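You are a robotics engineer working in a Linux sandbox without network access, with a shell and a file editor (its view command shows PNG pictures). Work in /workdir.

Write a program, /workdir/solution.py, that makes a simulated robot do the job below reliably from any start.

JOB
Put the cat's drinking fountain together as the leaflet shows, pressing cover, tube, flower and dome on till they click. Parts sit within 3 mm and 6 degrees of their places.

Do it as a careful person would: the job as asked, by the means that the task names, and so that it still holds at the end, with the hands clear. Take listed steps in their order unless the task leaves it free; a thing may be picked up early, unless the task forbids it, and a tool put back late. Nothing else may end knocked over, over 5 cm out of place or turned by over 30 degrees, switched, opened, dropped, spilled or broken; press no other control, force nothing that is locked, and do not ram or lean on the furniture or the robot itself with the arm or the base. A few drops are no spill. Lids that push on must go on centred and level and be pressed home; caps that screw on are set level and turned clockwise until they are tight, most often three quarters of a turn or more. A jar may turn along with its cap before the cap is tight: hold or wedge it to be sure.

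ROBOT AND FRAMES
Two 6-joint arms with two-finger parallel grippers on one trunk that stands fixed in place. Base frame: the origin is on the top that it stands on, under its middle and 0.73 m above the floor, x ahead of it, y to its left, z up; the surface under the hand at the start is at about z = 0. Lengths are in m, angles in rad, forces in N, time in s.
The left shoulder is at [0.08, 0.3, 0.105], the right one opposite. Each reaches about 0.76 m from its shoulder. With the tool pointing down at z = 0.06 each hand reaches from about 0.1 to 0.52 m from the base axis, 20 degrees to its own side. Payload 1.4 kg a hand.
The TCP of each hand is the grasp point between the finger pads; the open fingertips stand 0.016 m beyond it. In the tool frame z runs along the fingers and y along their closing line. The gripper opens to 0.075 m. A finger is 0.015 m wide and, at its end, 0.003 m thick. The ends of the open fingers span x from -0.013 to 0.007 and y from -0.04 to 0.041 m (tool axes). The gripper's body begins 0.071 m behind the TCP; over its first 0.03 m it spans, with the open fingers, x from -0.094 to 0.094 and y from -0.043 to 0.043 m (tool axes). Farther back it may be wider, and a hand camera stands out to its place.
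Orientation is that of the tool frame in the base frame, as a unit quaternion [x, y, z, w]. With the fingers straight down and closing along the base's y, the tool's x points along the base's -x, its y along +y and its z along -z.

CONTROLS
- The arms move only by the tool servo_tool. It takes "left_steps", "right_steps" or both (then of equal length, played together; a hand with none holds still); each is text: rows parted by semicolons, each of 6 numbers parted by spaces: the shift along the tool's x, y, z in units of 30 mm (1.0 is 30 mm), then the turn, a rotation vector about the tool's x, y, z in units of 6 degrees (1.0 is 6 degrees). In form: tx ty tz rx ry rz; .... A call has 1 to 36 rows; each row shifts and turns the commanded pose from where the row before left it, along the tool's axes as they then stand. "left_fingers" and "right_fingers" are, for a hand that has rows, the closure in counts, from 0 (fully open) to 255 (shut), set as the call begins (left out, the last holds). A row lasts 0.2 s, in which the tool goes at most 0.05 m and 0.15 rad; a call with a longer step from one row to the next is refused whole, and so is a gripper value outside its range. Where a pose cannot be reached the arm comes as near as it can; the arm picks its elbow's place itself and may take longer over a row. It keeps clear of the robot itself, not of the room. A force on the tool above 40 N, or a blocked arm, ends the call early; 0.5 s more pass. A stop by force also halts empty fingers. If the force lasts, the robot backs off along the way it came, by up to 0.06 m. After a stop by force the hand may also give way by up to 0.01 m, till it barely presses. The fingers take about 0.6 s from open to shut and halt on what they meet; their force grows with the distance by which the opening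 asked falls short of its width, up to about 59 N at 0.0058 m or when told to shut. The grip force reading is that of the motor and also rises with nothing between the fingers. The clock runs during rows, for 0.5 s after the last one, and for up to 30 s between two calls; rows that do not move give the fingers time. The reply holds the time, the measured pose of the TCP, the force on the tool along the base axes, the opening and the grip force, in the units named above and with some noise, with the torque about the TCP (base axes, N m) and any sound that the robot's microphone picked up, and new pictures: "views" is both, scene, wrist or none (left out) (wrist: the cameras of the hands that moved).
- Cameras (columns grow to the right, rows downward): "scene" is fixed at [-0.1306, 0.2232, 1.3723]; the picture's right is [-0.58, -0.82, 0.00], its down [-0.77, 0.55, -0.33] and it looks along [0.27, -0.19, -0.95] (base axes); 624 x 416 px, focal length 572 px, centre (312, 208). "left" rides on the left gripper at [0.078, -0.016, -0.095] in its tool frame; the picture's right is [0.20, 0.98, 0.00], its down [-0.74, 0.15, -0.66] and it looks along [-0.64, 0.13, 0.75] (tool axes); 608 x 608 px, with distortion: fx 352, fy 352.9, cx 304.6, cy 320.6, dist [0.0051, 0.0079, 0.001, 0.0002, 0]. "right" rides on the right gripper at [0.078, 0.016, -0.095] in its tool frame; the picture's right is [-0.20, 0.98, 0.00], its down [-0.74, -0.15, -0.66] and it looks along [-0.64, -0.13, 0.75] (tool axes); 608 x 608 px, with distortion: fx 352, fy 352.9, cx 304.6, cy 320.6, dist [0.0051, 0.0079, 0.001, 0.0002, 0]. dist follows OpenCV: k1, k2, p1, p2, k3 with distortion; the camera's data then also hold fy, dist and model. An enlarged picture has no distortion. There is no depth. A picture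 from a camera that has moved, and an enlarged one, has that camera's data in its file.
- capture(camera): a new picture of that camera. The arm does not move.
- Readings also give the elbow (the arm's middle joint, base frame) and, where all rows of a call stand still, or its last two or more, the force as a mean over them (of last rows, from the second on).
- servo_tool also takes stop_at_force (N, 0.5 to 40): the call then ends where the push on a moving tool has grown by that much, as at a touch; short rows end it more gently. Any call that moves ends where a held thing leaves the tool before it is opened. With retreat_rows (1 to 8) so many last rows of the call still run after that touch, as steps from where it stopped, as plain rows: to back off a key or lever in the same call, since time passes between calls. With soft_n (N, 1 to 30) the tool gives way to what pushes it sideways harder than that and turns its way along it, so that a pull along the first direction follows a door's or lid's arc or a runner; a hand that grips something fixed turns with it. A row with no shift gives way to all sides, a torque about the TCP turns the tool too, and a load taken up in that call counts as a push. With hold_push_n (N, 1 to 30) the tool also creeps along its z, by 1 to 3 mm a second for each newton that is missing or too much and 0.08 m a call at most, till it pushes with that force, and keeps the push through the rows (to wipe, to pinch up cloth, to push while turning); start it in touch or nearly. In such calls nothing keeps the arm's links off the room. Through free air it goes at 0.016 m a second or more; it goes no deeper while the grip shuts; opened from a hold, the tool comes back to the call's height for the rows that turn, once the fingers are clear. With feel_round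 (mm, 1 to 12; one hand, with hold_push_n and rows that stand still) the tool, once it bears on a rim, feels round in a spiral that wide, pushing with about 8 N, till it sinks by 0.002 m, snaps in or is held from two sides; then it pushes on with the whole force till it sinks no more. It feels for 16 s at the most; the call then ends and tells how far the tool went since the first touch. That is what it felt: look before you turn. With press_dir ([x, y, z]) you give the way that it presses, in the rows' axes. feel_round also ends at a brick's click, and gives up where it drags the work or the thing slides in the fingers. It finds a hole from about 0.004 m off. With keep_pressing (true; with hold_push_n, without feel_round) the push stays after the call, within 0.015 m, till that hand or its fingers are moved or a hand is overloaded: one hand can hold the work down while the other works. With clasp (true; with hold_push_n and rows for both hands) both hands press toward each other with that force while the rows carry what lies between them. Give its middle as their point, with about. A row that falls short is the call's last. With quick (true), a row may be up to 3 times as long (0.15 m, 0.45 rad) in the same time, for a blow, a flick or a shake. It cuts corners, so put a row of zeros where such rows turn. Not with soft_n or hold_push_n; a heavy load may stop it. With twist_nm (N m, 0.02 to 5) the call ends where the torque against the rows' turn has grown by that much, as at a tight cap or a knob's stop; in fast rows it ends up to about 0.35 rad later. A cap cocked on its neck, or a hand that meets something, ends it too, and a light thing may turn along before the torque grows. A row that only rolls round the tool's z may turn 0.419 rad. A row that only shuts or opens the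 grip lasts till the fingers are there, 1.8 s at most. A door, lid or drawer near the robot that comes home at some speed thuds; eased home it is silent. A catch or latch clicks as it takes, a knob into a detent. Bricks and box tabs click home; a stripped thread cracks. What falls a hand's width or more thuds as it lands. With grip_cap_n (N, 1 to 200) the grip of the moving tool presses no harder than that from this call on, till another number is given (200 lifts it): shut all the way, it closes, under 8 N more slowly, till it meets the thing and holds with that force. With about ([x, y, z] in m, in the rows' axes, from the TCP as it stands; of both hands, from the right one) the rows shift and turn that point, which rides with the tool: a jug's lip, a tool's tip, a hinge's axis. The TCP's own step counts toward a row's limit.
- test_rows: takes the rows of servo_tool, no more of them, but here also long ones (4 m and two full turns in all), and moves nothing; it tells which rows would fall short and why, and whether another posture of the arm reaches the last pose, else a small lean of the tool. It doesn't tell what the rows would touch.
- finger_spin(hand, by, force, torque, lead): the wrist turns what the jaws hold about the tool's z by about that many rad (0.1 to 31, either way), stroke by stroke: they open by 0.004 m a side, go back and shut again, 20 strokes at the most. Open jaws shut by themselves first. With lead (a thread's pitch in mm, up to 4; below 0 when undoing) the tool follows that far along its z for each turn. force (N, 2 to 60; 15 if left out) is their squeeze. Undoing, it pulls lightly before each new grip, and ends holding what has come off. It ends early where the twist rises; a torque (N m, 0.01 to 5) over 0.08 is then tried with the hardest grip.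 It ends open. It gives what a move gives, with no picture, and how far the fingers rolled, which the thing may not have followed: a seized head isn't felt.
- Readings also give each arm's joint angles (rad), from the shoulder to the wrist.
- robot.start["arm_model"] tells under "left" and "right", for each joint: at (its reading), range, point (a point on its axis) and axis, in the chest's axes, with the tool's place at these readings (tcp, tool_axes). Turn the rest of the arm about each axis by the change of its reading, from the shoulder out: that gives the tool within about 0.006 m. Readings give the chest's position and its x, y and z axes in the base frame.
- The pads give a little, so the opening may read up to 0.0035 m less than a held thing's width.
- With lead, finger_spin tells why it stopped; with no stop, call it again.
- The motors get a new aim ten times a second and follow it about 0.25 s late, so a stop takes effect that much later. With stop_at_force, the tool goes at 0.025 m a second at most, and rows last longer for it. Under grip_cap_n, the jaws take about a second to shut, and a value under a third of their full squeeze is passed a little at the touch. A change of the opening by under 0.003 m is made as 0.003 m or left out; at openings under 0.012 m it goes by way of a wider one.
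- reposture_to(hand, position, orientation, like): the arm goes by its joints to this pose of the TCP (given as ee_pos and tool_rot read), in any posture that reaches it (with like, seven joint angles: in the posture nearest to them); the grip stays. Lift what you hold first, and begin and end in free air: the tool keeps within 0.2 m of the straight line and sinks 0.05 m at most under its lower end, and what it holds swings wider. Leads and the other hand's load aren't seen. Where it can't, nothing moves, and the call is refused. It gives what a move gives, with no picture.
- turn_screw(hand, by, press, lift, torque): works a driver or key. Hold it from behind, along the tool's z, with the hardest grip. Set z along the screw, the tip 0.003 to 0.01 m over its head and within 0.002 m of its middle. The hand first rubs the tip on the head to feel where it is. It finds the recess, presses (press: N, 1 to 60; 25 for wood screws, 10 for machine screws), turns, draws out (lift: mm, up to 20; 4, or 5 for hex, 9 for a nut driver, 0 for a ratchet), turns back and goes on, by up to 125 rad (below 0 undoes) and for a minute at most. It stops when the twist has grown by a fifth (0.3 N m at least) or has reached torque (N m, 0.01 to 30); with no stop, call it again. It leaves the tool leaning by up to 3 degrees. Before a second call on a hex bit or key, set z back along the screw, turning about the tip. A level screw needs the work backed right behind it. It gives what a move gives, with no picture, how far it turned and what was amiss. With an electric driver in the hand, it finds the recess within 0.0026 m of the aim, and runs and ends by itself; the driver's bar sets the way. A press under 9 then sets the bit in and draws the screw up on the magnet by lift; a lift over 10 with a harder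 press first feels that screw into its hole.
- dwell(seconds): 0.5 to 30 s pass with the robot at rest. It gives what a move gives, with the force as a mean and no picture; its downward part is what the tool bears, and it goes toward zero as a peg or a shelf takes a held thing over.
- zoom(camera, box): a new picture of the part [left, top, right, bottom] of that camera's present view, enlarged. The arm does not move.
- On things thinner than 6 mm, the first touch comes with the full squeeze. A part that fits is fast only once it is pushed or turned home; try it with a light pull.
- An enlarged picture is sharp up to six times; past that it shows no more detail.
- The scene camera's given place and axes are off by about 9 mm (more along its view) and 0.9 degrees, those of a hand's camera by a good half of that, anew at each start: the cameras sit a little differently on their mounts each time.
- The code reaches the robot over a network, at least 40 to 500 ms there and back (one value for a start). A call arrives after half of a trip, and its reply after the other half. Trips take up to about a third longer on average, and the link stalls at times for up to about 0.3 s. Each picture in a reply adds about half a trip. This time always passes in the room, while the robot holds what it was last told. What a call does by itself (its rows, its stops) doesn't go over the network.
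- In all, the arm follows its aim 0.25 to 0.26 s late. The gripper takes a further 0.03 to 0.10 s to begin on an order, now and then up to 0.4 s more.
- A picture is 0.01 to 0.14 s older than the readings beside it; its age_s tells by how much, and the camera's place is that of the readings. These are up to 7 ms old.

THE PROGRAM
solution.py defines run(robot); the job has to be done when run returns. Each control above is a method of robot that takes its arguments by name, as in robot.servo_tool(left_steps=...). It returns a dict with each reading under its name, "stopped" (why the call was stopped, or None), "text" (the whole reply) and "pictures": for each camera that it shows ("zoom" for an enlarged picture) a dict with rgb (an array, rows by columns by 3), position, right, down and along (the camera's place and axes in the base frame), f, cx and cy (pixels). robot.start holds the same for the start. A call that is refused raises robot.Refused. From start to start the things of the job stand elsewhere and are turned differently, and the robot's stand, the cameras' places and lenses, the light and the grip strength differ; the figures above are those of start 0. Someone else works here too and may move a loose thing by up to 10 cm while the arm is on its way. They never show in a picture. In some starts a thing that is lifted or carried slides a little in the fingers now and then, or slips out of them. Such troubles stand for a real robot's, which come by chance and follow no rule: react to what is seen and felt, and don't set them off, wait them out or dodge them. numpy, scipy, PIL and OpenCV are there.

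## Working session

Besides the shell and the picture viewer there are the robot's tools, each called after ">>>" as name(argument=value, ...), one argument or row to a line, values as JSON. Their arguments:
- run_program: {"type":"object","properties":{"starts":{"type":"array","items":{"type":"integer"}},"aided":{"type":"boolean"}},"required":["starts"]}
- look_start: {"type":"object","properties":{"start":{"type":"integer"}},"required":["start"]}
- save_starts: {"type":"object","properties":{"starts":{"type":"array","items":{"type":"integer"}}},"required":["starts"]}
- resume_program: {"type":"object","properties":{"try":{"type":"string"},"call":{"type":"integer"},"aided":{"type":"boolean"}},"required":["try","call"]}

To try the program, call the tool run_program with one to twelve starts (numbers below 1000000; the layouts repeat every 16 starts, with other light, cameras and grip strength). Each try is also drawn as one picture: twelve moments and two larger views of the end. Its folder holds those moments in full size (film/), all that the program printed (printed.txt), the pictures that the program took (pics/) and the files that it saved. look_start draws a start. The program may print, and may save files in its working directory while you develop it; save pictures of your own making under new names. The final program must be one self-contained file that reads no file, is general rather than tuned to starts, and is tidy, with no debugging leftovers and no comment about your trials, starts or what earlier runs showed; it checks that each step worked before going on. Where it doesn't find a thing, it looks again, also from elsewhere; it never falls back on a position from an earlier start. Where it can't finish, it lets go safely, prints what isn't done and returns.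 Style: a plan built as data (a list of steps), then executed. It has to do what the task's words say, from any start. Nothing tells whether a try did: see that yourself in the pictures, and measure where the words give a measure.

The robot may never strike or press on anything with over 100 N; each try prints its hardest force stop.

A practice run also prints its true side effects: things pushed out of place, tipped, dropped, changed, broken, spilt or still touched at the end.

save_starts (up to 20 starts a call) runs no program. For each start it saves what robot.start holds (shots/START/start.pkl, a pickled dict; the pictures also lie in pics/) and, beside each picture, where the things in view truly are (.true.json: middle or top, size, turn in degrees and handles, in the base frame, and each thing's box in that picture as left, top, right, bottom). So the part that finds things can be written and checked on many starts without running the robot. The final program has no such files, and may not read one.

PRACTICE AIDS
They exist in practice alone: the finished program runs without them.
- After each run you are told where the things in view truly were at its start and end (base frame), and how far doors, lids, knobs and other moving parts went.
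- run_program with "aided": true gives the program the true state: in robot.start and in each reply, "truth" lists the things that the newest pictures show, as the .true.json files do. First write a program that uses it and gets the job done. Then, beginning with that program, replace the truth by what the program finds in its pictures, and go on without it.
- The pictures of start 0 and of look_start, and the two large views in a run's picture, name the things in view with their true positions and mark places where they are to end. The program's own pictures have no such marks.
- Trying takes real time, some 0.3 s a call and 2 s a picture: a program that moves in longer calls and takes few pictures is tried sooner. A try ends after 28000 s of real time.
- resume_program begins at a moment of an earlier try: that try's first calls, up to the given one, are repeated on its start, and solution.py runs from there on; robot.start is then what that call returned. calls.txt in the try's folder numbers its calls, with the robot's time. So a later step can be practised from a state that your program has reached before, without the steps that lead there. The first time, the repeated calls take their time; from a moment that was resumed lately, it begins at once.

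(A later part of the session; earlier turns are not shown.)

```bash
cd /workdir; cat src/55_scout.py src/60_handle.py
```

```text
# ---------------------------------------------------------------- looking round

# Tool poses as (heading toward the other arm, radius, height, outward pitch, roll).
LOOKOUTS = [(-4, .36, .135, 4, 0), (40, .42, .18, 20, 0), (48, .31, .165, 6, 0), (60, .27, .16, 0, 80),
            (-10, .31, .18, 10, 110), (-20, .19, .16, 0, -45), (10, .23, .16, 0, -80),
            (40, .19, .16, 0, -80), (90, .23, .18, 10, -80), (60, .27, .18, 10, -80),
            (20, .42, .18, 20, -110)]
PARKED = (-5, .26, .16, 0, 0)


class Scout:
    """Moves the two arms through free air and looks at things."""

    def __init__(self, robot):
        self.room = Room()
        self.arms = left, right = Arm(robot, "left", self.room), Arm(robot, "right", self.room)
        left.other, right.other = right, left
        self.detours = cycle([(0, 0, 0, 0, 0), (10, -.02, .01, 4, 12), (-8, .02, .01, 4, -12)])

    def travel(self, arm, goal, onward=(), make_way=True):
        """Takes the arm to a posture, round whatever is in the way, provided that it could go on
        from there to the onward tool poses. The other arm may make way."""
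        make_way = make_way and not arm.other.held and not self.parked(arm.other)
        onward = [arm.true.solve(tool, goal)[0][0] for tool in onward]
        try:
            route = Space(self.room, arm).route(goal, onward, 1 if make_way else 6)
        except NoWay:
            if not make_way:
                raise
            self.park(arm.other)
            route = Space(self.room, arm).route(goal, onward, 6)
        legs = [(*sweep(start, end, 0.028), end, end) for start, end in zip(route, route[1:])]
        arm.follow(np.vstack(legs)[:-1])

    def parked(self, arm):
        return np.abs(arm.posture - arm.posture_at(*PARKED)).max() < 0.1

    def park(self, arm):
        if not self.parked(arm):
            self.travel(arm, arm.posture_at(*PARKED), make_way=False)

    def tour(self):
        """Pictures of the whole table from the hands that are free, from other places each time."""
        views, lookouts = [], np.add(LOOKOUTS, next(self.detours))
        for arm in self.arms:
            for lookout in (*lookouts, PARKED) * (not arm.held):
                with suppress(NoWay):
                    self.travel(arm, arm.posture_at(*lookout))
                    views.append(arm.look())
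        return views

    def recalibrate(self, views, sightings):
        calibrate(self.arms, [sighting for sighting in sightings if len(sighting[2]) > 1])
        for view in views:
            view.arm.place_view(view)

    def survey(self):
        """Finds all things, and from their pictures the errors of the arms."""
        for arm in self.arms:
            arm.measure_mount()
        views = []
        for _ in range(3):
            views += self.tour()
            if self.understand(views):
                return
        raise Mishap("the basin or the board is nowhere to be seen")

    def understand(self, views):
        """Makes out the things in the pictures; tells whether basin and board are among them."""
        room, basin, best = self.room, self.room.basin, (None, 0, [])
        basin.pose = None
        top = TopView(views, BOARD_TOP + basin.shape.height)
        for _, (guess,) in top.candidates("basin", top.covered(room.clouds(), True), 3):
            basin.pose = shifted(guess, Z * BOARD_TOP)
            sighting = room.sightings(basin, views, doubt_of([14 * MM, 14 * MM, 8 * MM], 2.5 * DEG))
            best = max(best, sighting, key=lambda option: len(option[2]))
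            if len(best[2]) > 5:
                break
        self.recalibrate(views, [best])
        if not (room.find(basin, TopView(views, BOARD_TOP + basin.shape.height), views)
                and room.find(room.board, TopView(views, BOARD_TOP), views)):
            return False
        top = TopView(views, 0.025)
        for thing in room.things.values():
            if thing.shape.radius > 0.05 and thing is not basin:
                room.find(thing, top, views)
        level = [thing for thing in (room.board, *room.standing()) if angle(thing.pose[:3, 2], Z) < 2 * DEG]
        self.recalibrate(views, [room.sightings(thing, views, doubt_of(4 * MM, 0.8 * DEG, spin_doubt(thing.shape) / 8))
                                 for thing in level])
        for thing in room.board, *room.standing():
            thing.pose = room.examine(thing, thing.pose, views, 3 * MM, 0.5 * DEG).pose
        for thing, height in (room.board, 0), (basin, BOARD_TOP):
            thing.pose = levelled(thing.pose, height)
        room.find_studs(views)
        top = TopView(views, 0.025)
        for thing in room.things.values():
            if thing.pose is None:
                room.find(thing, top, views)
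        return True

    def vantage(self, arm, targets, elevation=55, apart=(), distance=0.19):
        """Takes the arm's camera where it has a good view of the targets (shape, pose): from
        about that elevation, and across the lines of sight from the eyes in apart."""
        middle = np.mean([carry(pose, Z * shape.height / 2) for shape, pose in targets], 0)
        cameras = arm.true.pose(arm.lookouts) @ arm.mount
        outward = cameras[:, :3, 3] - middle
        lines = unit(outward)
        merits = -(((np.linalg.norm(outward, axis=1) - distance) / 0.08) ** 2
                   + (np.arccos(-np.sum(lines * cameras[:, :3, 2], 1)) / (24 * DEG)) ** 4
                   + ((np.arcsin(lines[:, 2]) / DEG - elevation) / 16) ** 2
                   + sum(4 * (lines @ unit(eye - middle)) ** 2 for eye in apart)
                   + 1.5 * span(arm.posture, arm.lookouts))
        merits -= 4 * arm.bad_luck(arm.lookouts)
        space, options = Space(self.room, arm), []
        solids = [(shape, pose) for shape, pose in (*self.room.solids(), *targets)
                  if np.linalg.norm(pose[:3, 3] - middle) < 0.15]
        for k in np.argsort(-merits)[:500]:
            if space.for_posture(arm.lookouts[k]).min() > 0.02:
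                tool = arm.true.pose(arm.lookouts[k])
                seen = min(arm.camera(tool).share_seen(*target, solids) for target in targets)
                room = space.other_tree.query(carry(tool, hand_skin(75)[::20]))[0].min()
                options.append((merits[k] + 6 * seen + 4 * min(room / 0.06, 1), k))
            if len(options) == 40:
                break
        for _, k in sorted(options, reverse=True)[:4]:
            try:
                return self.travel(arm, arm.lookouts[k])
            except NoWay:
                continue
        raise NoWay(f"the {arm.name} camera finds no place to look from")

    def nearest_arm(self, place):
        free = [arm for arm in self.arms if not arm.held]
        return min(free, key=lambda arm: np.linalg.norm(arm.told.points[0] - place))

    def inspect(self, thing):
        """Measures a thing from close by, from two sides; tells how well the pictures bear it out."""
        room, shape, arm, views = self.room, thing.shape, self.nearest_arm(thing.middle), []
        if not arm.other.held and np.linalg.norm(arm.other.tool[:3, 3] - thing.middle) < 0.13:
            with suppress(NoWay):
                self.park(arm.other)
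        for _ in range(2):
            self.vantage(arm, [(shape, thing.pose)], 50, [view.eye for view in views], 0.17 + shape.radius)
            views.append(arm.look(surround(shape, thing.pose, 12 * MM)))
        guesses = [thing.pose, levelled(thing.pose)][:1 + (4 * DEG < angle(thing.pose[:3, 2], Z) < 40 * DEG)]
        fits = [room.examine(thing, guess, views, 3 * MM, min(6 * DEG, 2 * MM / shape.radius))
                for guess in guesses]
        fit = max(filter(None, fits), key=lambda fit: fit.support, default=None)
        if fit is None or fit.support < 0.5:
            NOTE("doubtful", thing, fit, [])
            guesses = [shifted(pose, thing.middle * [1, 1, 0]) for pose in footprints(thing.kind)[1]]
            other = room.best_way(thing, guesses, views)
            if other and (fit is None or other.support > fit.support + 0.04):
                fit = other
        NOTE("inspect", thing, fit, views[-1:])
        if fit is None or fit.support < 0.42 or fit.count < 35:
            thing.pose = None
            return 0
        thing.pose = fit.pose
        return fit.support

    def follow_fountain(self, guide):
        """Measures anew where the fountain stands: by the guide or, if that is not about where
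        it was, by the largest part in sight."""
        room, shift = self.room, np.zeros(3)
        built = {thing: thing.pose for thing in room.standing() if thing.fitted or thing is room.basin}
        try:
            if not self.inspect(guide):
                guide.pose, guide = built[guide], room["plate"] if room["plate"] in built else room.basin
                self.seek(guide)
            found = (guide.pose - built[guide])[:3, 3] * [1, 1, 0]
            NOTE("fountain", found)
            shift = found * (np.linalg.norm(found) > 2 * MM + 0.06 * guide.shape.radius)
        finally:
            for thing, pose in built.items():
                thing.pose = shifted(pose, shift)

    def look_about(self, place):
        """Pictures of the surroundings of a place, from three sides."""
        arm, views = self.nearest_arm(place), []
        for _ in range(3):
            with suppress(NoWay):
                self.vantage(arm, [(SHAPES["plate"], frame(place * [1, 1, 0]))], 70,
                             [view.eye for view in views[::2]], 0.3)
                views += [arm.look(), arm.look(surround(SHAPES["plate"], frame(place * [1, 1, 0]), 0.035))]
        return views

    def leads(self, thing):
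        """Poses at which a thing may be: where it was, near there, and anywhere on the table."""
        former = thing.pose
        if former is not None:
            thing.last_seen = thing.middle
            yield former
        for near in [True] * (thing.last_seen is not None) + [False]:
            views = self.look_about(thing.last_seen) if near else self.tour()
            fits = self.room.suspects(thing, TopView(views, 0.02), views)[:3]
            again = former is not None and self.room.examine(thing, former, views)
            if again and again.support > 0.5:
                fits.insert(0, again)
            for fit in fits:
                NOTE("suspect", thing, fit, [])
                yield fit.pose

    def seek(self, thing):
        """Makes sure of where a loose thing is, looking farther and farther afield if need be."""
        former, known, best = thing.pose, thing.top_known, (0, None)
        thing.top_known = False
        for lead in self.leads(thing):
            thing.pose = lead
            with suppress(NoWay):
                best = max(best, (self.inspect(thing), thing.pose), key=lambda option: option[0])
            if best[0] > LOOKS[thing.kind].support:
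                break
        thing.pose = best[1]
        if thing.pose is None:
            raise Mishap(f"the {thing.kind} is nowhere to be seen")
        for flip in thing.shape.flips * known:
            if np.linalg.norm((thing.pose @ flip - former)[:3, 3]) < 6 * MM:
                thing.pose, thing.top_known = thing.pose @ flip, True


def NOTE(*a):
    pass


# ---------------------------------------------------------------- picking up and handing over

BACK = frame(-0.04 * Z)                 # from a grasp to where the hand waits before it
PITCH_CHANGES = (0, 3, -3, 6, -6, 10, -10, 15, -15, 22, -22, *range(30, 340, 15))


@dataclass(frozen=True)
class Hold:
    """A way to take a thing: across a width (mm) at a height (mm), best with the tool tipped by
    the pitch (degrees) from straight down the thing's axis."""
    width: float
    height: float
    pitch: float
    squeeze: float = 25         # N; 0 for a soft thing
    spins: tuple = tuple(range(0, 360, 15))
    offset: float = 0           # mm from the thing's axis, along its x

    def opening(self, spare):
        return min((self.width + spare) * MM, FULL_GAP)


@lru_cache(None)
def grips(kind, hold, top_known):
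    """The poses in the tool's axes in which a thing can be so held, and the drawback of each."""
    shape, found, drawbacks = SHAPES[kind], [], []
    place, blocks = np.array([hold.offset, 0, hold.height]) * MM, hand_blocks(round(hold.width + 1))
    for change in PITCH_CHANGES:
        tipped = turn((180 - hold.pitch - change) * DEG * Y)
        for shallow in 0, 2:
            poses = [frame(PAD + shallow * MM * Z) @ inverse(frame(place, turn(spin * DEG * Z) @ tipped)) @ flip
                     for flip in shape.flips[:1 if top_known else 2] for spin in hold.spins]
            if distances(blocks, carry(poses[0], shape.skin), 0).min() > -0.5 * MM:
                found += poses
                drawbacks += [min(abs(change), 360 - change, 20) / 25 + 0.3 * shallow] * len(poses)
    return np.array(found), np.array(drawbacks)


def footing(arm):
    """The pose, in the tool's axes, of the spot on which the load would be stood. If the load
    is held very steeply it is let go a little tipped, so that the hand stays off the board."""
    axis, origin = arm.grip[:3, 2], arm.grip[:3, 3]
    righting = turn(unit(np.cross(axis, -Z)) * max(angle(axis, -Z) - 33 * DEG, 0))
    depth = np.min((carry(arm.grip, arm.held.shape.corners) - origin) @ righting @ axis)
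    return frame(origin + depth * righting @ axis, righting @ arm.grip[:3, :3])


@dataclass
class Grasp:
    arm: Arm
    hold: Hold
    grip: np.ndarray
    opening: float
    posture: np.ndarray         # in which the arm waits before the thing
    merit: float


def ease(linkage, postures):
    """How far postures are from the joints' limits, from 0 (at one) to 1 (well away)."""
    room = np.minimum(postures - linkage.limits[:, 0], linkage.limits[:, 1] - postures)
    return np.clip(room / 0.25, 0, 1).min(-1)


def within_reach(arm, tools, *shifts):
    """For tool poses and each shift of them: the postures, and the least ease (0 if out of reach)."""
    if not len(tools):
        return np.zeros((0, 6)), np.zeros(0)
    postures, reached = arm.true.solve(tools)
    least = ease(arm.true, postures) * reached
    for shift in shifts:
        kept = np.flatnonzero(least)
        moved = tools[kept].copy()
        moved[:, :3, 3] += (np.zeros((len(tools), 3)) + shift)[kept]
        if len(kept):
            others, reached = arm.true.solve(moved, postures[kept])
            least[kept] = np.minimum(least[kept], ease(arm.true, others) * reached)
    return postures, least


class Handler(Scout):
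    """Takes things into the fingers, passes them on and stands them down."""

    def holder(self):
        return next((arm for arm in self.arms if arm.held), None)

    def grasps(self, thing, pose, hold):
        """The ways in which either arm can take a thing at that pose, the best first."""
        options, drawbacks = grips(thing.kind, hold, thing.top_known)
        tools = pose @ np.linalg.inv(options)
        kept = tools[:, 2, 2] < -0.55
        tools, options, drawbacks, found = tools[kept], options[kept], drawbacks[kept], []
        for arm in self.arms:
            ahead = tools[:, :3, 3] - (tools @ BACK)[:, :3, 3]
            hovers, eases = within_reach(arm, tools @ BACK, ahead, ahead + 0.025 * Z)
            merits = eases - drawbacks - 0.3 * (1 + tools[:, 2, 2]) - arm.bad_luck(hovers)
            space = Space(self.room, arm, [thing], alone=True)
            for k in [k for k in np.argsort(-merits) if eases[k]][:250]:
                for spare in 16, 8:
                    clear = space.for_hand(tools[k], hold.opening(spare)).min()
                    if clear > 0.7 * MM:
                        merit = merits[k] + min(clear / (6 * MM), 1) + spare / 32
                        found.append(Grasp(arm, hold, options[k], hold.opening(spare), hovers[k], merit))
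                    if clear > 5 * MM or clear < -8 * MM:
                        break
        return sorted(found, key=lambda grasp: -grasp.merit)

    def take(self, thing, grasp):
        """Closes the fingers on a thing, after a last look at it from close by."""
        arm, shape, giver = grasp.arm, thing.shape, grasp.arm.other
        handed = giver.held is thing
        pose = giver.tool @ giver.grip if handed else thing.pose
        arm.failures.append(grasp.posture)
        arm.set_fingers(grasp.opening)
        tool = pose @ inverse(grasp.grip)
        self.travel(arm, grasp.posture, [tool @ frame(0.002 * Z), shifted(tool, 0.025 * Z * (not handed))])
        arm.settle(tool @ BACK, 3 * MM)
        view = arm.look(surround(shape, pose, 8 * MM))
        view.blockers = [body for body in view.blockers if body[0] is not shape]
        doubt = doubt_of(2.2 * MM, min(3 * DEG, 1 * MM / shape.radius), spin_doubt(shape) / 4,
                         pose[:3, :3], Z * shape.height / 2)
        fit = locate([view], shape, pose, doubt, self.room.solids(thing))
        NOTE("take", thing, fit, [view], between(pose, fit.pose))
        if fit.support < 0.4:
            raise Mishap(f"the {thing.kind} is no longer where it was")
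        tool = fit.pose @ inverse(grasp.grip)
        arm.settle(tool @ frame(-0.016 * Z))
        arm.reach(tool)
        NOTE("reached", between(arm.tool, tool))
        if np.linalg.norm(between(arm.tool, tool)[:3]) < 4.5 * MM:
            arm.close_on(grasp.hold)
        NOTE("gap", arm.gap)
        if abs(arm.gap / MM - grasp.hold.width + 0.5) > 2.6:
            arm.set_fingers(grasp.opening)
            arm.glide(tool @ BACK)
            raise Mishap(f"the fingers did not close on the {thing.kind}")
        arm.failures.pop()
        arm.take_hold(thing, grasp.hold, grasp.grip)
        if handed:
            giver.held = None
            giver.set_fingers(giver.hold.opening(14))
            with suppress(NoWay):
                giver.glide(giver.tool @ BACK)
        else:
            arm.rise(0.022)
        arm.measure_grip()

    def meetings(self, giver, hold, suits):
        """Postures in which the giver can offer its load, each with the other hand's grasp."""
        taker, thing, random = giver.other, giver.held, np.random.default_rng(0)
        blocks = {block for spare in (0, 6, 12) for block in hand_blocks(round(hold.opening(spare) / MM))}
        skin = np.vstack([hand_skin(round(giver.hold.opening(spare) / MM)) for spare in (0, 14)])
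        options, drawbacks = grips(thing.kind, hold, thing.top_known)
        clear = np.array([distances(blocks, carry(grip @ inverse(giver.grip), skin), 5 * MM).min()
                          if suits(taker, grip) else 0 for grip in options])
        options, drawbacks = options[clear > 3 * MM], (drawbacks - clear / (5 * MM))[clear > 3 * MM]
        if not len(options):
            return
        postures = random.uniform(*(giver.told.limits.T + [[0.15], [-0.15]]), (300000, 6))
        poses = giver.true.pose(postures) @ giver.grip
        kept = np.flatnonzero(np.all(np.abs(poses[:, :3, 3] - [0.27, 0, 0.21]) < [0.08, 0.1, 0.06], 1))
        offers, picks = random.choice(kept, 12000), random.integers(len(options), size=12000)
        tools = poses[offers] @ np.linalg.inv(options)[picks]
        kept = tools[:, :3, 2] @ unit(np.array([0.5, -taker.side, -0.8])) > 0.5
        postures, picks, tools = postures[offers[kept]], picks[kept], tools[kept]
        hovers, eases = within_reach(taker, tools @ BACK, (tools - tools @ BACK)[:, :3, 3])
        merits = (eases + ease(giver.true, postures) - drawbacks[picks] - taker.bad_luck(hovers)
                  - 0.5 * (tools[:, 2, 2] + giver.true.pose(postures)[:, 2, 2]))
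        spaces = [Space(self.room, arm, alone=True) for arm in (giver, taker)]
        for k in [k for k in np.argsort(-merits) if eases[k]][:150]:
            apart = np.linalg.norm(giver.bones(postures[k])[:, None] - taker.bones(hovers[k]), axis=2).min()
            clear = min(*spaces[0].for_posture(postures[k]), *spaces[1].for_posture(hovers[k]))
            if apart > 2 * ARM_RADIUS + 0.05 and clear > 0.02:
                yield postures[k], Grasp(taker, hold, options[picks[k]], hold.opening(12), hovers[k], merits[k])

    def hand_over(self, giver, hold, suits):
        """Passes the load to the other hand, in a grip that suits; tells whether there was a way."""
        for posture, grasp in islice(self.meetings(giver, hold, suits), 0, 40, 4):
            NOTE("meeting", posture.round(2).tolist(), grasp.posture.round(2).tolist(), grasp.merit)
            with suppress(NoWay):
                self.park(grasp.arm)
                self.travel(giver, posture)
                giver.measure_grip()
                self.take(giver.held, grasp)
                return True
        return False

    def free_spots(self, arm):
        """Poses in which the arm can stand its load upright on the board, the handiest first."""
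        shape, space = arm.held.shape, Space(self.room, arm, alone=True)
        places = np.mgrid[0.18:0.48:0.02, -0.34:0.35:0.02, BOARD_TOP:1].reshape(3, -1).T
        places = places[np.argsort(np.linalg.norm(places - [0.3, 0.17 * arm.side, 0], axis=1))]
        places = places[space.tree.query(places + Z * 0.01)[0] > min(shape.radius, 0.04) + 0.015]
        for place in places[:120]:
            poses = np.array([frame(place, turn(spin * DEG * Z)) for spin in range(0, 360, 20)])
            tools = poses @ inverse(footing(arm))
            postures, eases = within_reach(arm, frame(0.03 * Z) @ tools, -0.03 * Z)
            for k in np.argsort(0.2 * np.abs(postures[:, 5]) - eases)[:9]:
                corners = carry(poses[k], shape.corners)
                if (eases[k] > 0.3 and np.all(self.room.floor(corners) > 0)
                        and space.tree.query(corners)[0].min() > 0.015
                        and space.for_hand(tools[k], arm.hold.opening(10)).min() > 0.7 * MM
                        and space.for_posture(postures[k]).min() > 0.012):
                    yield poses[k], postures[k]
                    if shape.fold in (0, 6):
                        break

    def stand_down(self, arm, pose, posture):
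        """Stands the load on a free spot."""
        self.travel(arm, posture, [pose @ inverse(footing(arm))])
        arm.measure_grip()
        tool = pose @ inverse(footing(arm))
        arm.settle(shifted(tool, 0.015 * Z), 2 * MM)
        arm.reach(shifted(tool, -0.5 * MM * Z))
        self.release(arm, pose)

    def release(self, arm, pose):
        """Lets go of the load, which stands at that pose, and lifts the hand clear."""
        arm.let_go().pose = pose
        arm.set_fingers(arm.hold.opening(8))
        arm.rise(0.02)

    def put_away(self, arm):
        """Stands the load down wherever it can."""
        for spot in islice(self.free_spots(arm), 12):
            with suppress(NoWay):
                return self.stand_down(arm, *spot)
        raise Mishap(f"there is no place for the {arm.held.kind}")
```

```bash
cd /workdir; cat dev/mock.py | head -150; cat dev/t71.py; cat dev/x7.py; cat dev/rec.py | head -80
```

```text
"""kinematic stand-in for the robot: python mock.py LAYOUTS.. (env FIRST, LAST, V, SEED)"""
import pickle,glob,json,sys,os,time,traceback
exec(open('/workdir/dev/lib.py').read())
np.set_printoptions(precision=1,suppress=True,linewidth=170)
NAMES={'fountain basin':'basin','cordless pump':'pump','impeller':'impeller','impeller cover':'cover','foam ring':'foam ring','riser tube':'tube','filter dish':'dish','carbon filter':'filter','drinking plate':'plate','flower spout':'flower','flower dome':'dome'}
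class Dummy: pass
src=open('/workdir/dev/syn.py').read().split('\n',1)[1]; exec(src)
V=int(os.environ.get('V',0)); cv2.setNumThreads(1)
def NOTE(tag,*a):
    if V: print('   #%d t%.0f'%(M.n,M.t),tag,*[(x/[MM,MM,MM,DEG,DEG,DEG] if x.shape==(6,) else x/MM) if isinstance(x,np.ndarray) else x.kind if isinstance(x,Thing) else '' if isinstance(x,(Fit,list)) else x for x in a])
class Mock:
    class Refused(Exception): pass
    def __init__(s,w,seed):
        s.w=w; s.start=w.arms[0].robot.start; s.n=0; s.t=0; s.rng=np.random.default_rng(seed); s.worst=(1,'')
        s.true={t:t.pose.copy() for t in w.room.things.values()}; s.q={a:a.posture.copy() for a in w.arms}; s.cmd={a:a.reading.copy() for a in w.arms}
        s.gap={a:.075 for a in w.arms}; s.has={a:None for a in w.arms}; s.done=set(); s.step=None; s.flip=False
        for a in w.arms: a.robot=s
    def tool(s,a): return a.told.pose(s.q[a])
    def walk(s,a,text,cmd,q):
        for k,row in enumerate(text.split(';')):
            v=np.array(row.split(),float); cmd=cmd@frame(v[:3]*.03,turn(v[3:]*6*DEG))
            n,ok=a.told.solve(cmd,q); n=n[0]
            ok=np.all((n>a.told.limits[:,0])&(n<a.told.limits[:,1])) and np.linalg.norm(between(a.told.pose(n),cmd))<2e-3
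            if not ok: cmd=a.told.pose(q)
            else: q=n
            yield k,cmd,q,ok
    def test_rows(s,**kw):
        s.n+=1
        for a in s.w.arms:
            if a.name+'_steps' in kw:
                assert kw[a.name+'_steps'].count(';')<36
                for k,cmd,q,ok in s.walk(a,kw[a.name+'_steps'],s.cmd[a],s.q[a]):
                    if not ok: return dict(text='would fall short: row %d'%(k+1))
        return dict(text='every row is in reach')
    def servo_tool(s,**kw):
        s.n+=1; r=dict(stopped=None,text='',heard=None)
        for a in s.w.arms:
            if a.name+'_steps' not in kw: continue
            assert kw[a.name+'_steps'].count(';')<36
            if a.name+'_fingers' in kw:
                g=.075*(1-kw[a.name+'_fingers']/255)
                if g>s.gap[a]+.002 and s.has[a]:
                    t=s.has[a][0]; s.has[a]=None
                    if not s.has[a.other]: s.drop(t)
                elif not s.has[a] and g<s.gap[a]:
                    t,gr=s.want; P=s.true[t]
                    if min(np.linalg.norm((s.tool(a)@gr.grip-P@f)[:3,3]) for f in t.shape.flips)<.008 and s.gap[a]>gr.hold.width*MM:
                        s.has[a]=(t,inverse(s.tool(a))@P); g=max(g,gr.hold.width*MM-(.003 if g else .0005))
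                if not s.has[a] or g>0: s.gap[a]=g
            for k,cmd,q,ok in s.walk(a,kw[a.name+'_steps'],s.cmd[a],s.q[a]):
                s.t+=.2; s.cmd[a],s.q[a]=cmd,q
                if not ok: r['text']='out of reach'
                if s.has[a] and not s.has[a.other]:
                    t,G=s.has[a]; P=s.tool(a)@G; low=min((P@f for f in t.shape.flips),key=lambda p:p[2,3]); fl=s.rest(t,low)
                    if fl is not None and low[2,3]<fl:
                        if False and t not in s.done and s.near(t,low) and not(t.kind=='flower' and os.environ.get('H1') and s.true[s.w.room['tube']][2,2]<0): r['heard']='snap'; s.done.add(t)
                        H=frame(s.hp if s.near(t,low) else [*low[:2,3],fl],swing(low[:3,2],Z)@low[:3,:3]) if fl-low[2,3]>.003 and s.near(t,low) else shifted(low,Z*(fl-low[2,3]))
                        s.q[a]=a.told.solve(H@inverse(low)@s.tool(a),q)[0][0]
                    s.true[t]=s.tool(a)@G
                    if s.rng.random()<float(os.environ.get('SLIP',0)) and t not in s.done:
                        s.has[a]=None; s.gap[a]=0 if a.hold.squeeze else s.gap[a]; s.drop(t); r['stopped']='the held thing left the tool'; s.cmd[a]=s.tool(a); print('   SLIP',t.kind,s.true[t][:3,3]/MM); break
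                s.clash(a)
        s.t+=.8
        for a in s.w.arms:
            T=s.tool(a); qq=np.zeros(7); qq[a.joints]=s.q[a]
            r.update({a.name+'_ee_pos':T[:3,3],a.name+'_tool_rot':Rotation.from_matrix(T[:3,:3]).as_quat(),a.name+'_joint angles':qq,a.name+'_finger_gap':s.gap[a],a.name+'_contact_force':np.zeros(3)})
        return r
    def clash(s,a):
        T=s.tool(a); mine=s.has[a] and s.has[a][0]
        for t,P in s.true.items():
            if t is mine or np.linalg.norm(P[:3,3]-T[:3,3])>.25: continue
            d=distances(hand_blocks(round(s.gap[a]/MM)),carry(inverse(T)@P,t.shape.skin[::5]),.005).min()
            if d<s.worst[0]: s.worst=(round(d,4),t.kind,s.n)
    def near(s,t,P):
        if t is not s.w.room[s.step.part]: return False
        for h in s.homes:
            if np.linalg.norm((h-P)[:2,3])<.012: s.hp=h[:3,3]; return True
    def rest(s,t,P): return s.hp[2] if s.near(t,P) else None
    def drop(s,t):
        P=s.true[t]; f=min(t.shape.flips,key=lambda f:(P@f)[2,3]); low=P@f
        if s.near(t,low) and low[2,3]-s.hp[2]<.02: s.true[t]=frame(s.hp+Z*(0 if s.step.stays or t.kind!='flower' else .0005 if s.true[s.w.room['tube']][2,2]>0 else -.0007),swing(low[:3,2],Z)@low[:3,:3])@f; return
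        lean=min(LOOKS[t.kind].leans,key=lambda l:abs(l*DEG-angle(P[:3,2],Z))); d=unit(P[:3,2]*[1,1,0]+1e-6*X)
        P=frame(P[:3,3],swing(P[:3,2],d*np.sin(lean*DEG)+Z*np.cos(lean*DEG))@P[:3,:3]); pts=carry(P,t.shape.skin)
        s.true[t]=shifted(P,Z*np.max(s.w.room.floor(pts)-pts[:,2]))
def look(self,points=None):
    M.n+=1; M.pics+=1; M.t+=.5; c=self.camera(self.tool); c.arm=self; return c
def locate(views,shape,prior,doubt,others=(),keep=4):
    c=[P@f for t,P in M.true.items() if t.shape is shape for f in shape.flips]
    P=min(c,key=lambda P:np.linalg.norm((P-prior)[:3,2:]*[.02,1]))
    if shape.fold!=1: P=frame(P[:3,3],swing(prior[:3,2],P[:3,2])@prior[:3,:3])
    n=len(views[0].visible_edges(shape,P,others)[0]); st=between(prior,P)
    if n<12 or np.linalg.norm(st[:3])>4*np.sqrt(np.trace(doubt[:3,:3])) : return Fit(prior,.1,n,doubt)
    return Fit(nudged(P,M.rng.standard_normal(6)*[1e-4,1e-4,1e-4,.001,.001,.001]),.7,n,doubt_of(.3*MM,.3*DEG,.3*DEG))
def examine(self,thing,guess,views,shift=6*MM,tilt=0,most=3): return locate(views,thing.shape,guess,doubt_of(shift,.1))
def suspects(self,thing,top,views): thing.pose=None; return [Fit(M.true[thing],.7,100,None)]
_take=Handler.take
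def take(self,thing,grasp): M.want=(thing,grasp); return _take(self,thing,grasp)
def bear(self,tool,point,force):
    self.urge(self.true.solve(tool,self.posture)[0][0]); t=self.held
    if force>17 and t not in M.done and not(t.kind=='flower' and os.environ.get('H1') and M.true[M.w.room['tube']][2,2]<0): self.clicked=True; M.done.add(t)
_install=Builder.install
def install(self,arm,step): M.step=step; M.homes=self.homes(step); return _install(self,arm,step)
Builder.install=install
_watch=Fitting.watch
def watch(self,eyes):
    r=_watch(self,eyes); d=self.arm.other.eye-self.home[:3,3]
    if self.step.wide: M.az=getattr(M,'az',[])+[(self.step.part[0],int(np.arctan2(d[1],d[0])/DEG),int(np.arcsin(unit(d)[2])/DEG),int(np.linalg.norm(d)/MM))]
    return r
Fitting.watch=watch
def SHOT(tag,v,items,others,*a):
    if tag=='gauge' and V: print('   gauge',v.arm.name,a[:7])
Handler.take=take; Arm.bear=bear
Arm.look=look; Room.examine=examine; Room.suspects=suspects; TopView.__init__=lambda *a:None
for s_ in map(int,sys.argv[1:]):
    w=synth(s_); M=Mock(w,int(os.environ.get('SEED',0))); M.pics=0; t0=time.process_time(); out=[]
    try:
        for a in w.arms: w.park(a)
        for i,step in enumerate(PLAN[:int(os.environ.get('LAST',99))]):
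            M.step=step; th=w.room[step.part]; t1=M.t; M.homes=w.homes(step)
            if i<int(os.environ.get('FIRST',0)):
                th.pose=M.true[th]=w.homes(step)[0]; th.fitted=True; M.done.add(th); continue
            if step.trial and os.environ.get('FLIP'): M.true[th]=M.true[th]@th.shape.flips[1]
            ok=w.build(step); out.append('%s %.0f'%(step.part[:4],M.t-t1)+('' if ok else ' FAIL')); M.done.add(th)
            if not ok: break
        w.finish()
    except Exception: traceback.print_exc()
    print(s_,*out,'| t%.0f n%d pics%d cpu%.0f'%(M.t,M.n,M.pics,time.process_time()-t0),M.worst,getattr(M,'az',''),flush=True)
from lg import *
import time
for run in sys.argv[1:]:
    w,V,R=load2(run,'survey'); room=w.room; B=room.board.pose
    n0=pickle.load(open(glob.glob(f'/workdir/runs/{run}')[0]+'/cp_survey.pkl','rb'))['n']
    vs=[V[n][0]() for n in V if n<=n0 and R[n][0]=='capture']; out=[]; t0=time.process_time()
    for t in room.things.values():
        if t.shape.radius<0.05: t.pose=None
    for s in (0,12,-12,24,-24):
        o=[]
        for kind,place in BOARD_STUDS.items():
            st=room[kind]; st.pose=B@frame(np.array(place)+s*MM*Y); pairs=room.sightings(st,vs,doubt_of([3*MM,4*MM,.3*MM],.3*DEG))[2]
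            o.append('%d@%.0f'%(len(pairs),np.median([f.pose[1,3] for _,f in pairs])/MM) if pairs else '0'); st.pose=None
        out.append('%+d: '%s+' '.join(o))
    print(run[-3:],' | '.join(out),'cpu %.0f'%(time.process_time()-t0),flush=True)
def cap(seconds):
    _send=Arm.send
    def send(self,*a,**k):
        if _time.time()-REC.t0>seconds: raise SystemExit
        return _send(self,*a,**k)
    Arm.send=send
def run(robot):
    global ATTEMPTS
    ATTEMPTS=5
    robot=Rec(robot); w=Builder(robot); T=lambda n: robot.truth[n,0]; cap(9500)
    _g=Builder.gauge
    def gauge(self,step):
        h=_g(self,step); up=T('riser tube')['tilt']<90
        print('GAUGE %.2f up %s'%(h,up),T('riser tube')['centre'],T('flower spout')['centre'],T('flower spout')['tilt'])
        return h
    Builder.gauge=gauge
    out=[]
    try:
        w.survey(); NOTE('STEP survey',usage())
        for t in w.room.things.values(): print('  ',t.kind,'missing' if t.pose is None else _true(t,t.pose))
        checkpoint(w,'survey')
        for step in PLAN:
            ok=w.build(step); NOTE('STEP',step.part,ok,usage()); tr(w.room[step.part].kind); checkpoint(w,step.part)
            if not ok:
                out.append(step.part)
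                if step.part not in('impeller','foam ring','first filter','second filter','flower'): break
                w.finish()
        w.finish()
    except SystemExit: print('TIME UP'); out.append('TIME')
    except Exception: print(_tb.format_exc()); out.append('EXC')
    _bi.print('ENDED',step.part,out,usage())


import pickle as _pickle, time as _time, os as _os
np.set_printoptions(precision=1,suppress=True,linewidth=170)
_U=np.array([MM,MM,MM,DEG,DEG,DEG])
_NAMES={'fountain basin':'basin','cordless pump':'pump','impeller':'impeller','impeller cover':'cover','foam ring':'foam ring','riser tube':'tube','filter dish':'dish','carbon filter':'filter','drinking plate':'plate','flower spout':'flower','flower dome':'dome'}
import resource as _res, traceback as _tb
cv2.setNumThreads(1)
class Rec:
    def __init__(s,robot):
        s.robot=robot; s.start=robot.start; s.Refused=robot.Refused; s.file=open('log.pks','wb'); s.last=robot.start; s.truth={}; s.n=0; s.t=0; globals()['REC']=s; s.t0=_time.time(); s.put('start',{},robot.start)
    def put(s,name,kw,r):
        r=dict(r)
        if r.get('pictures'): r['pictures']={k:{**p,'rgb':cv2.imencode('.jpg',np.asarray(p['rgb'],np.uint8),[cv2.IMWRITE_JPEG_QUALITY,93,cv2.IMWRITE_JPEG_SAMPLING_FACTOR,cv2.IMWRITE_JPEG_SAMPLING_FACTOR_444])[1]} for k,p in r['pictures'].items()}
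        _pickle.dump((s.n,name,kw,r),s.file); s.file.flush()
    def __getattr__(s,name):
        if name.startswith('__'): raise AttributeError(name)
        def call(**kw):
            r=getattr(s.robot,name)(**kw); s.n+=1; s.put(name,kw,r); s.t=r.get('time',s.t); s.last=r if 'left_ee_pos' in r else getattr(s,'last',0)
            for t in r.get('truth') or []: s.truth[t['name'],t['centre'][1]>0 if t['name']=='carbon filter' else 0]=t
            if r.get('stopped') or r.get('heard'): NOTE('  !!',r.get('stopped'),r.get('heard'))
            return r
        return call
    def save(s): pass
import builtins as _bi
_OUT=[]
def print(*a,**k):
    if not _OUT: _OUT.append(open('notes.txt','w') if 'REC' in globals() else None)
    _bi.print(*a,**{**k,'file':_OUT[0],'flush':True})
def _draw(v,items,others=()):
    a=np.clip(v.rgb*(150/max(40,np.percentile(v.rgb,85))),0,255).astype(np.uint8)
    for k,(sh,T) in enumerate(items):
        pts,tan=v.visible_edges(sh,T,[it for j,it in enumerate(items) if j!=k]+list(others))
        if not len(pts): continue
        o,d,_,_=edge_terms(v,pts,tan,T)
        for u,dd in zip(v.project(carry(T,pts)),d): cv2.circle(a,tuple((u*16).astype(int)),20,(0,255,0) if dd<1.2 else (255,0,0),-1,cv2.LINE_AA,4)
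    return a
_N=[0]
def _shot(tag,v,items,others=()):
    _N[0]+=1; cv2.imwrite('d%03d_%s.jpg'%(_N[0],tag.replace(' ','_')),_draw(v,items,others)[...,::-1]); return _N[0]
def _true(thing,pose):
    ts=[t for t in REC.truth.values() if _NAMES.get(t['name'])==thing.kind]
    if not ts: return ''
    m=carry(pose,Z*thing.shape.height/2); t=min(ts,key=lambda t:np.linalg.norm(m-t['centre']))
    return 'err%s tilt %.1f/%d'%((m-t['centre'])/MM,angle(pose[:3,2],Z)/DEG,t['tilt'])
def NOTE(tag,*a):
    out=[]
    if len(a)>2 and isinstance(a[0],Thing):
        thing,fit,views=a[:3]; a=a[3:]; out+=[thing.kind]
        if fit: out+=['sup %.2f n%d'%(fit.support,fit.count),_true(thing,fit.pose),'pic',*[_shot(tag+'_'+thing.kind,v,[(thing.shape,fit.pose)]) for v in views]]
    for x in a:
        if isinstance(x,np.ndarray) and x.shape==(6,): x=x/_U
        elif isinstance(x,np.ndarray) and x.shape==(3,): x=x/MM
        elif isinstance(x,float): x=round(x,4)
        out.append(x)
    print('#%d t%.0f'%(REC.n,REC.t),tag,*out,flush=True)
def checkpoint(w,name):
    st=dict(n=REC.n,truth=REC.truth,things={k:(t.pose,t.fitted) for k,t in w.room.things.items()},board=w.room.board.pose,start=REC.start,
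        arms=[dict(true=vars(a.true),held=[k for k,t in w.room.things.items() if t is a.held],hold=a.hold and vars(a.hold),**{k:getattr(a,k) for k in ('mount_error','finger_mount','grip','aim','reading','posture','gap')}) for a in w.arms])
    _pickle.dump(st,open('cp_%s.pkl'%name.replace(' ','_'),'wb'))
    print('CHECKPOINT',name,'call',REC.n)
def restore(cls,robot,path):
    st=_pickle.load(open(path,'rb')); robot.start=st['start']; robot.n=st['n']; robot.truth=st['truth']; w=cls(robot); w.room.board.pose=st['board']
    for k,(p,f) in st['things'].items(): w.room[k].pose=p; w.room[k].fitted=f
    for a,d in zip(w.arms,st['arms']):
        d=dict(d); a.true=Linkage.__new__(Linkage); vars(a.true).update(d.pop('true')); h=d.pop('held'); a.held=w.room[h[0]] if h else None; h=d.pop('hold'); a.hold=next((x for st_ in PLAN for x in (st_.hold,*st_.spares) if vars(x)==h),None); vars(a).update(d)
    return w
def SHOT(tag,v,items,others,s1,n1,s2,n2,*a): NOTE(tag,v.arm.name[0],'pic',_shot(tag,v,items,others),'%.2f/%d %.2f/%d'%(s1,n1,s2,n2),*a)
def state(a,tag=''): r=REC.last; NOTE('  state',tag,'aim-read',between(a.reading,a.aim),'F',np.array(r.get(a.name+'_mean force',r[a.name+'_contact_force'])).tolist(),'gap',a.gap,r['stopped'],[l for l in r['text'].split('\n') if not l.startswith(('left_','right_','chest','time')) and 'joints allow' not in l and l.strip()])
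def tr(kind): print('   truth',[(t['centre'],t['tilt']) for t in REC.truth.values() if _NAMES.get(t['name'])==kind])
def resume(robot,path,n=None):
    now=robot.start; robot=Rec(robot); w=restore(Builder,robot,'/workdir/runs/'+path+'.pkl')
    if n:
        robot.n=n
        for a in w.arms: a.read(now); a.aim=a.reading
    return robot,w
def tryit(f,*a):
    for k in range(3):
        try: return f(*a)
        except Mishap as e: NOTE('MISHAP',str(e))
```

```bash
cd /workdir; awk '/STEP dish/{f=1} f' runs/041_start136/notes.txt | cut -c1-230 | awk '/STEP first|STEP second/{g=1} g' | head -90
```

```text
#1109 t2035 STEP first filter False real 7901 cpu 413 rss 374
   truth [([0.228, 0.335, 0.019], 0), ([0.154, -0.344, 0.017], 12)]
CHECKPOINT first filter call 1109
#1117 t2053 inspect filter sup 0.65 n158 err[-1.8  3.5 -1.2] tilt 0.6/0 pic 133
#1119 t2055 test left 8 left hand would fall short: row 3, 4, 5, 6, 7, 8 (row 3: the arm would meet the robot's body; short by 0.006 m and 0.175 rad; another posture of the arm reaches the last pose)
#1124 t2066 take filter sup 0.59 n116 err[0.  1.4 0.9] tilt 0.8/0 pic 134 [ 2.  -2.1  2.1 -0.5 -0.8  0. ]
#1131 t2080 reached [-0.2  0.3 -1.1  0.2  0.   0.1]
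#1132 t2083 gap 0.0032
#1134 t2084 grip filter sup 0.61 n92 err[0.6 2.  1.2] tilt 1.0/0 pic 135 [-0.4  1.2  1.7 -0.1  0.1 -0.3]
#1137 t2092 grip filter sup 0.55 n93 err[-1.4 -0.1 -1.7] tilt 1.0/0 pic 136 [ 0.7 -0.4 -0.1  0.4 -0.1 -0.4]
#1142 t2101 compare r pic 137 0.55/112 0.68/341 [ 0.5 -1.1 -2.2] [-0.8  3.2  0.1 -0.3  0.4 -0.1]
#1143 t2101 compare l pic 138 0.58/93 0.75/284 [0.8 0.8 0.1] [ 0.7  0.6  0.  -0.6 -0.1  0.4]
#1143 t2101 measure [-0.4  0.6  1.3 -0.4  0.1  0.2] to home [-0.8  0.7 29.4 -0.3 -0.2  0.1]
#1150 t2118 compare r pic 139 0.56/110 0.69/340 [ 0.8 -0.4 -2.2] [-1.  -0.   1.2 -0.2  0.2 -1. ]
#1151 t2118 compare l pic 140 0.59/90 0.76/267 [0.2 0.6 0.2] [-0.1 -0.4  0.8 -0.2 -0.1  0.5]
#1151 t2118 measure [-0.4 -1.   0.2  0.1 -0.  -0.2] to home [ 0.3 -1.8 29.5 -1.5 -2.  -0.1]
#1151 t2118 miss [ 0.1  1.  -2.2 -0.3 -0.1  0.1]
#1154 t2124 compare r pic 141 0.56/115 0.70/329 [ 0.8 -0.5 -2. ] [-0.6  1.2  0.8 -0.6  0.3 -0.3]
#1155 t2124 compare l pic 142 0.60/90 0.73/276 [ 0.4  0.6 -0.2] [0.4 0.5 0.5 0.1 0.1 0.6]
#1155 t2124 measure [ 0.4  0.7 -0.1  0.   0.1  0.1] to home [ 0.6 -0.6 25.2 -1.5 -1.7  0.1]
#1155 t2124 miss [-0.2 -0.1  2.   0.1  0.1 -0.2]
#1156 t2128 entered [ 0.  -0.1  6.1  0.2  0.4  0.2] [-1.5, 2.7, -0.8]
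#1157 t2128 compare r pic 143 0.68/98 0.63/343 [ 1.  -1.2 -1.3] [-0.8  2.9  0.4 -0.1  0.8  1.2]
#1158 t2128 compare l pic 144 0.53/83 0.78/286 [0.8 1.  0.3] [-1.6  0.2  1.9  0.6 -0.2  0.1]
#1158 t2128 measure [-0.3  0.2  0.2  0.3  0.   0.2] to home [-0.2  0.1  6.3  0.4  0.4  0.4]
#1159 t2130 sunk 0 1.7961
#1160 t2132 set [ 1.2 -0.2  0.7 -0.2 -0.1 -0. ] [1.0, -2.5, 3.9]
#1163 t2135 compare l pic 145 0.54/91 0.78/348 [-0.3  0.7 -0.2] [ 0.1 -0.7  0.5  0.2 -1.2  0.3]
#1163 t2135 check [ 0.1 -0.7  0.5  0.2 -1.2  0.3]
#1163 t2135 STEP second filter True real 8285 cpu 419 rss 374
   truth [([0.376, 0.022, 0.073], 0), ([0.154, -0.344, 0.017], 12)]
CHECKPOINT second filter call 1163
#1164 t2135 compare l pic 146 0.68/143 0.67/135 [-0.6  1.8 -0.2] [ 1.2  0.9 -0.8 -0.2 -0.8 -0. ]
#1165 t2135 compare r pic 147 0.66/150 0.50/278 [-0.  -2.  -0.7] [-0.4 -2.   0.9  0.9  0.3 -0. ]
#1165 t2135 refer 2 [-0.5  0.8 -0.5  0.4 -0.  -0. ]
#1171 t2146 inspect plate sup 0.83 n200 err[ 0.5 -1.1  1. ] tilt 0.1/0 pic 148
#1176 t2154 take plate sup 0.88 n142 err[ 1.2 -0.1  1. ] tilt 0.1/0 pic 149 [ 0.8  0.9 -0.   0.1 -0.3 -0. ]
#1182 t2165 reached [0.3 0.3 2.1 0.  0.1 0.1]
#1183 t2168 gap 0.0335
#1186 t2171 grip plate sup 0.70 n106 err[ 1.5 -0.2  1.2] tilt 0.4/1 pic 150 [-1.9 -0.  -0.9  0.  -0.2 -0. ]
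#1191 t2182 grip plate sup 0.84 n107 err[-1.5  1.7  0.3] tilt 0.7/1 pic 151 [-0.5 -0.1  0.1  0.1  0.1 -0. ]
#1196 t2192 compare l pic 152 0.60/143 0.56/155 [ 0.7  3.7 -1.5] [-0.4  1.8 -1.4 -0.4  0.3 -0. ]
#1196 t2192 measure [-0.4  1.5 -1.5 -0.3  0.2 -0. ] to home [-0.4  0.5 38.4 -0.9  0.5 -0.1]
#1200 t2198 compare l pic 153 0.54/128 0.55/149 [-0.9  2.9 -1.1] [-2.1  1.  -1.2 -0.4  0.1  0. ]
#1200 t2198 measure [-0.4 -1.2 -0.2 -0.1 -0.   0. ] to home [-0.9 -0.7 38.1 -1.   0.5  0. ]
#1205 t2209 compare l pic 154 0.54/119 0.58/156 [-0.1  2.2 -0.3] [-1.8  1.  -0.4 -0.  -0.3 -0. ]
#1205 t2209 measure [ 0.  -0.   0.8  0.1 -0.2 -0. ] to home [-0.4 -0.7 46.1  1.5 -1.6  0.1]
#1205 t2209 miss [-0.2  0.4 -2.9 -0.  -0.1  0. ]
#1206 t2212 entered [ 0.8  0.  24.1 -0.3  0.6  0. ] [-1.7, -1.9, -2.0]
#1207 t2212 compare l pic 155 0.56/136 0.58/146 [ 1.3  1.8 -3.9] [-0.4  0.6 -3.5 -0.  -0.3  0. ]
#1207 t2212 measure [-0.5  0.7 -2.   0.1 -0.1 -0. ] to home [ 0.3  0.7 22.2 -0.3  0.4  0. ]
#1208 t2214 sunk 10.1611 8.6666
#1209 t2216 sunk 0.0 1.3908
#1210 t2217 set [-1.2  0.2 -2.3 -0.3  0.2  0.1] [1.1, 0.8, 0.5]
#1213 t2220 compare r pic 156 0.85/111 0.67/114 [-1.2 -0.3  0.3] [-1.5 -1.2  1.   0.1 -0.2 -0. ]
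#1213 t2220 check [-0.9 -0.8  0.2  0.1 -0.2 -0. ]
#1213 t2220 STEP plate True real 8622 cpu 428 rss 374
   truth [([0.374, -0.015, 0.09], 0)]
CHECKPOINT plate call 1213
#1214 t2220 compare r pic 157 0.63/115 0.86/111 [ 0.4  1.  -0.8] [ 2.2  2.  -1.1  0.7 -0.5  0. ]
#1215 t2220 compare l pic 158 0.71/58 0.80/130 [ 1.   2.9 -0.7] [ 2.1 -0.6 -0.2 -0.9 -1.   0. ]
#1215 t2220 refer 2 [ 0.4  0.7  1.  -0.1 -0.5  0. ]
#1221 t2234 inspect flower sup 0.75 n355 err[0.  0.9 1.5] tilt 0.5/0 pic 159
#1227 t2249 take flower sup 0.78 n335 err[1.1 0.9 0.9] tilt 0.3/0 pic 160 [ 1.   0.1 -0.6  0.4  0.4 -0.1]
#1231 t2259 reached [-0.4 -0.4  0.6 -0.2 -0.1  0.2]
#1232 t2263 gap 0.023
#1234 t2264 grip flower sup 0.73 n249 err[1.2 1.4 1.1] tilt 0.4/0 pic 161 [-0.8 -0.4 -0.8  0.  -0.  -0.3]
#1237 t2272 grip flower sup 0.68 n255 err[-1.6  1.1  0.8] tilt 0.6/0 pic 162 [ 0.1  0.4 -0.2 -0.1 -0.2 -0.1]
#1242 t2281 compare l pic 163 0.67/221 0.84/124 [0.5 2.9 0.3] [ 0.4  1.4 -0.3 -0.1  0.2 -0.1]
#1243 t2281 compare r pic 164 0.65/251 0.87/91 [ 0.3  1.6 -0.4] [ 0.7  1.7 -0.5  0.1 -0.   0. ]
#1243 t2281 measure [ 0.4  1.5 -0.2  0.   0.1 -0.1] to home [-0.1  0.5 14.5 -0.1  0.2  0.1]
#1248 t2293 compare l pic 165 0.67/218 0.82/124 [0.4 3.1 0. ] [ 0.2  1.8 -0.8  0.6 -0.7 -0. ]
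#1249 t2293 compare r pic 166 0.69/258 0.85/91 [ 0.   1.8 -0.5] [ 0.4  2.  -0.9  0.6 -1.1 -0. ]
#1249 t2293 measure [-0.2  0.3 -0.5  0.3 -0.5  0. ] to home [-0.4  0.7 16.1  1.1 -1.5 -0.2]
#1249 t2293 miss [ 0.  -0.9 -2.  -0.3  0.6  0. ]
#1251 t2297 compare l pic 167 0.66/219 0.84/125 [ 0.4  3.  -0. ] [ 0.2  2.2 -0.3  0.5 -0.6 -0.2]
#1252 t2297 compare r pic 168 0.68/252 0.85/93 [-0.3  2.  -0.6] [ 0.6  2.3 -0.7  0.7 -1.1 -0.1]
#1252 t2297 measure [ 0.1  0.2  0.3  0.1 -0.2 -0.1] to home [ 0.3  0.  16.3  0.7 -1.   0. ]
#1252 t2297 miss [-0.6 -0.2 -2.3  0.1  0.1  0. ]
#1253 t2300 entered [ 1.2  0.8  1.2 -0.5  0.4 -0. ] [-4.3, -3.7, -1.8]
#1254 t2300 compare l pic 169 0.66/217 0.80/118 [ 0.4  3.  -0. ] [ 0.1  1.7 -0.1  0.5 -0.8  0.2]
#1255 t2300 compare r pic 170 0.66/252 0.88/86 [-0.3  2.  -0.3] [ 0.1  2.  -0.3  0.6 -0.8  0.1]
#1255 t2300 measure [-0.2 -0.2  0.3  0.  -0.1  0.1] to home [ 1.   0.7  1.5 -0.5  0.3  0.1]
#1259 t2311 push 8 False [ 0.4  0.5  0.4 -0.1 -0.1  0. ] [2.3, 3.0, 10.1]
#1260 t2312 push 13 False [ 0.2  0.1 -0.5 -0.  -0.2  0. ] [2.6, 2.1, 14.3]
#1261 t2314 push 18 False [-0.3 -0.3 -1.5 -0.2 -0.1  0.1] [-1.6, 0.4, 15.9]
#1262 t2316   !! None snap
#1262 t2316 push 23 True [-0.8 -0.9 -3.3 -0.6  0.4  0.1] [-1.7, -1.4, 18.9]
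#1263 t2317 still [-1.8, -0.5, 19.6]
#1264 t2320 set [ 0.6  0.  -0.1 -0.1 -0.1 -0.1] [-0.2, 0.2, 3.7]
```

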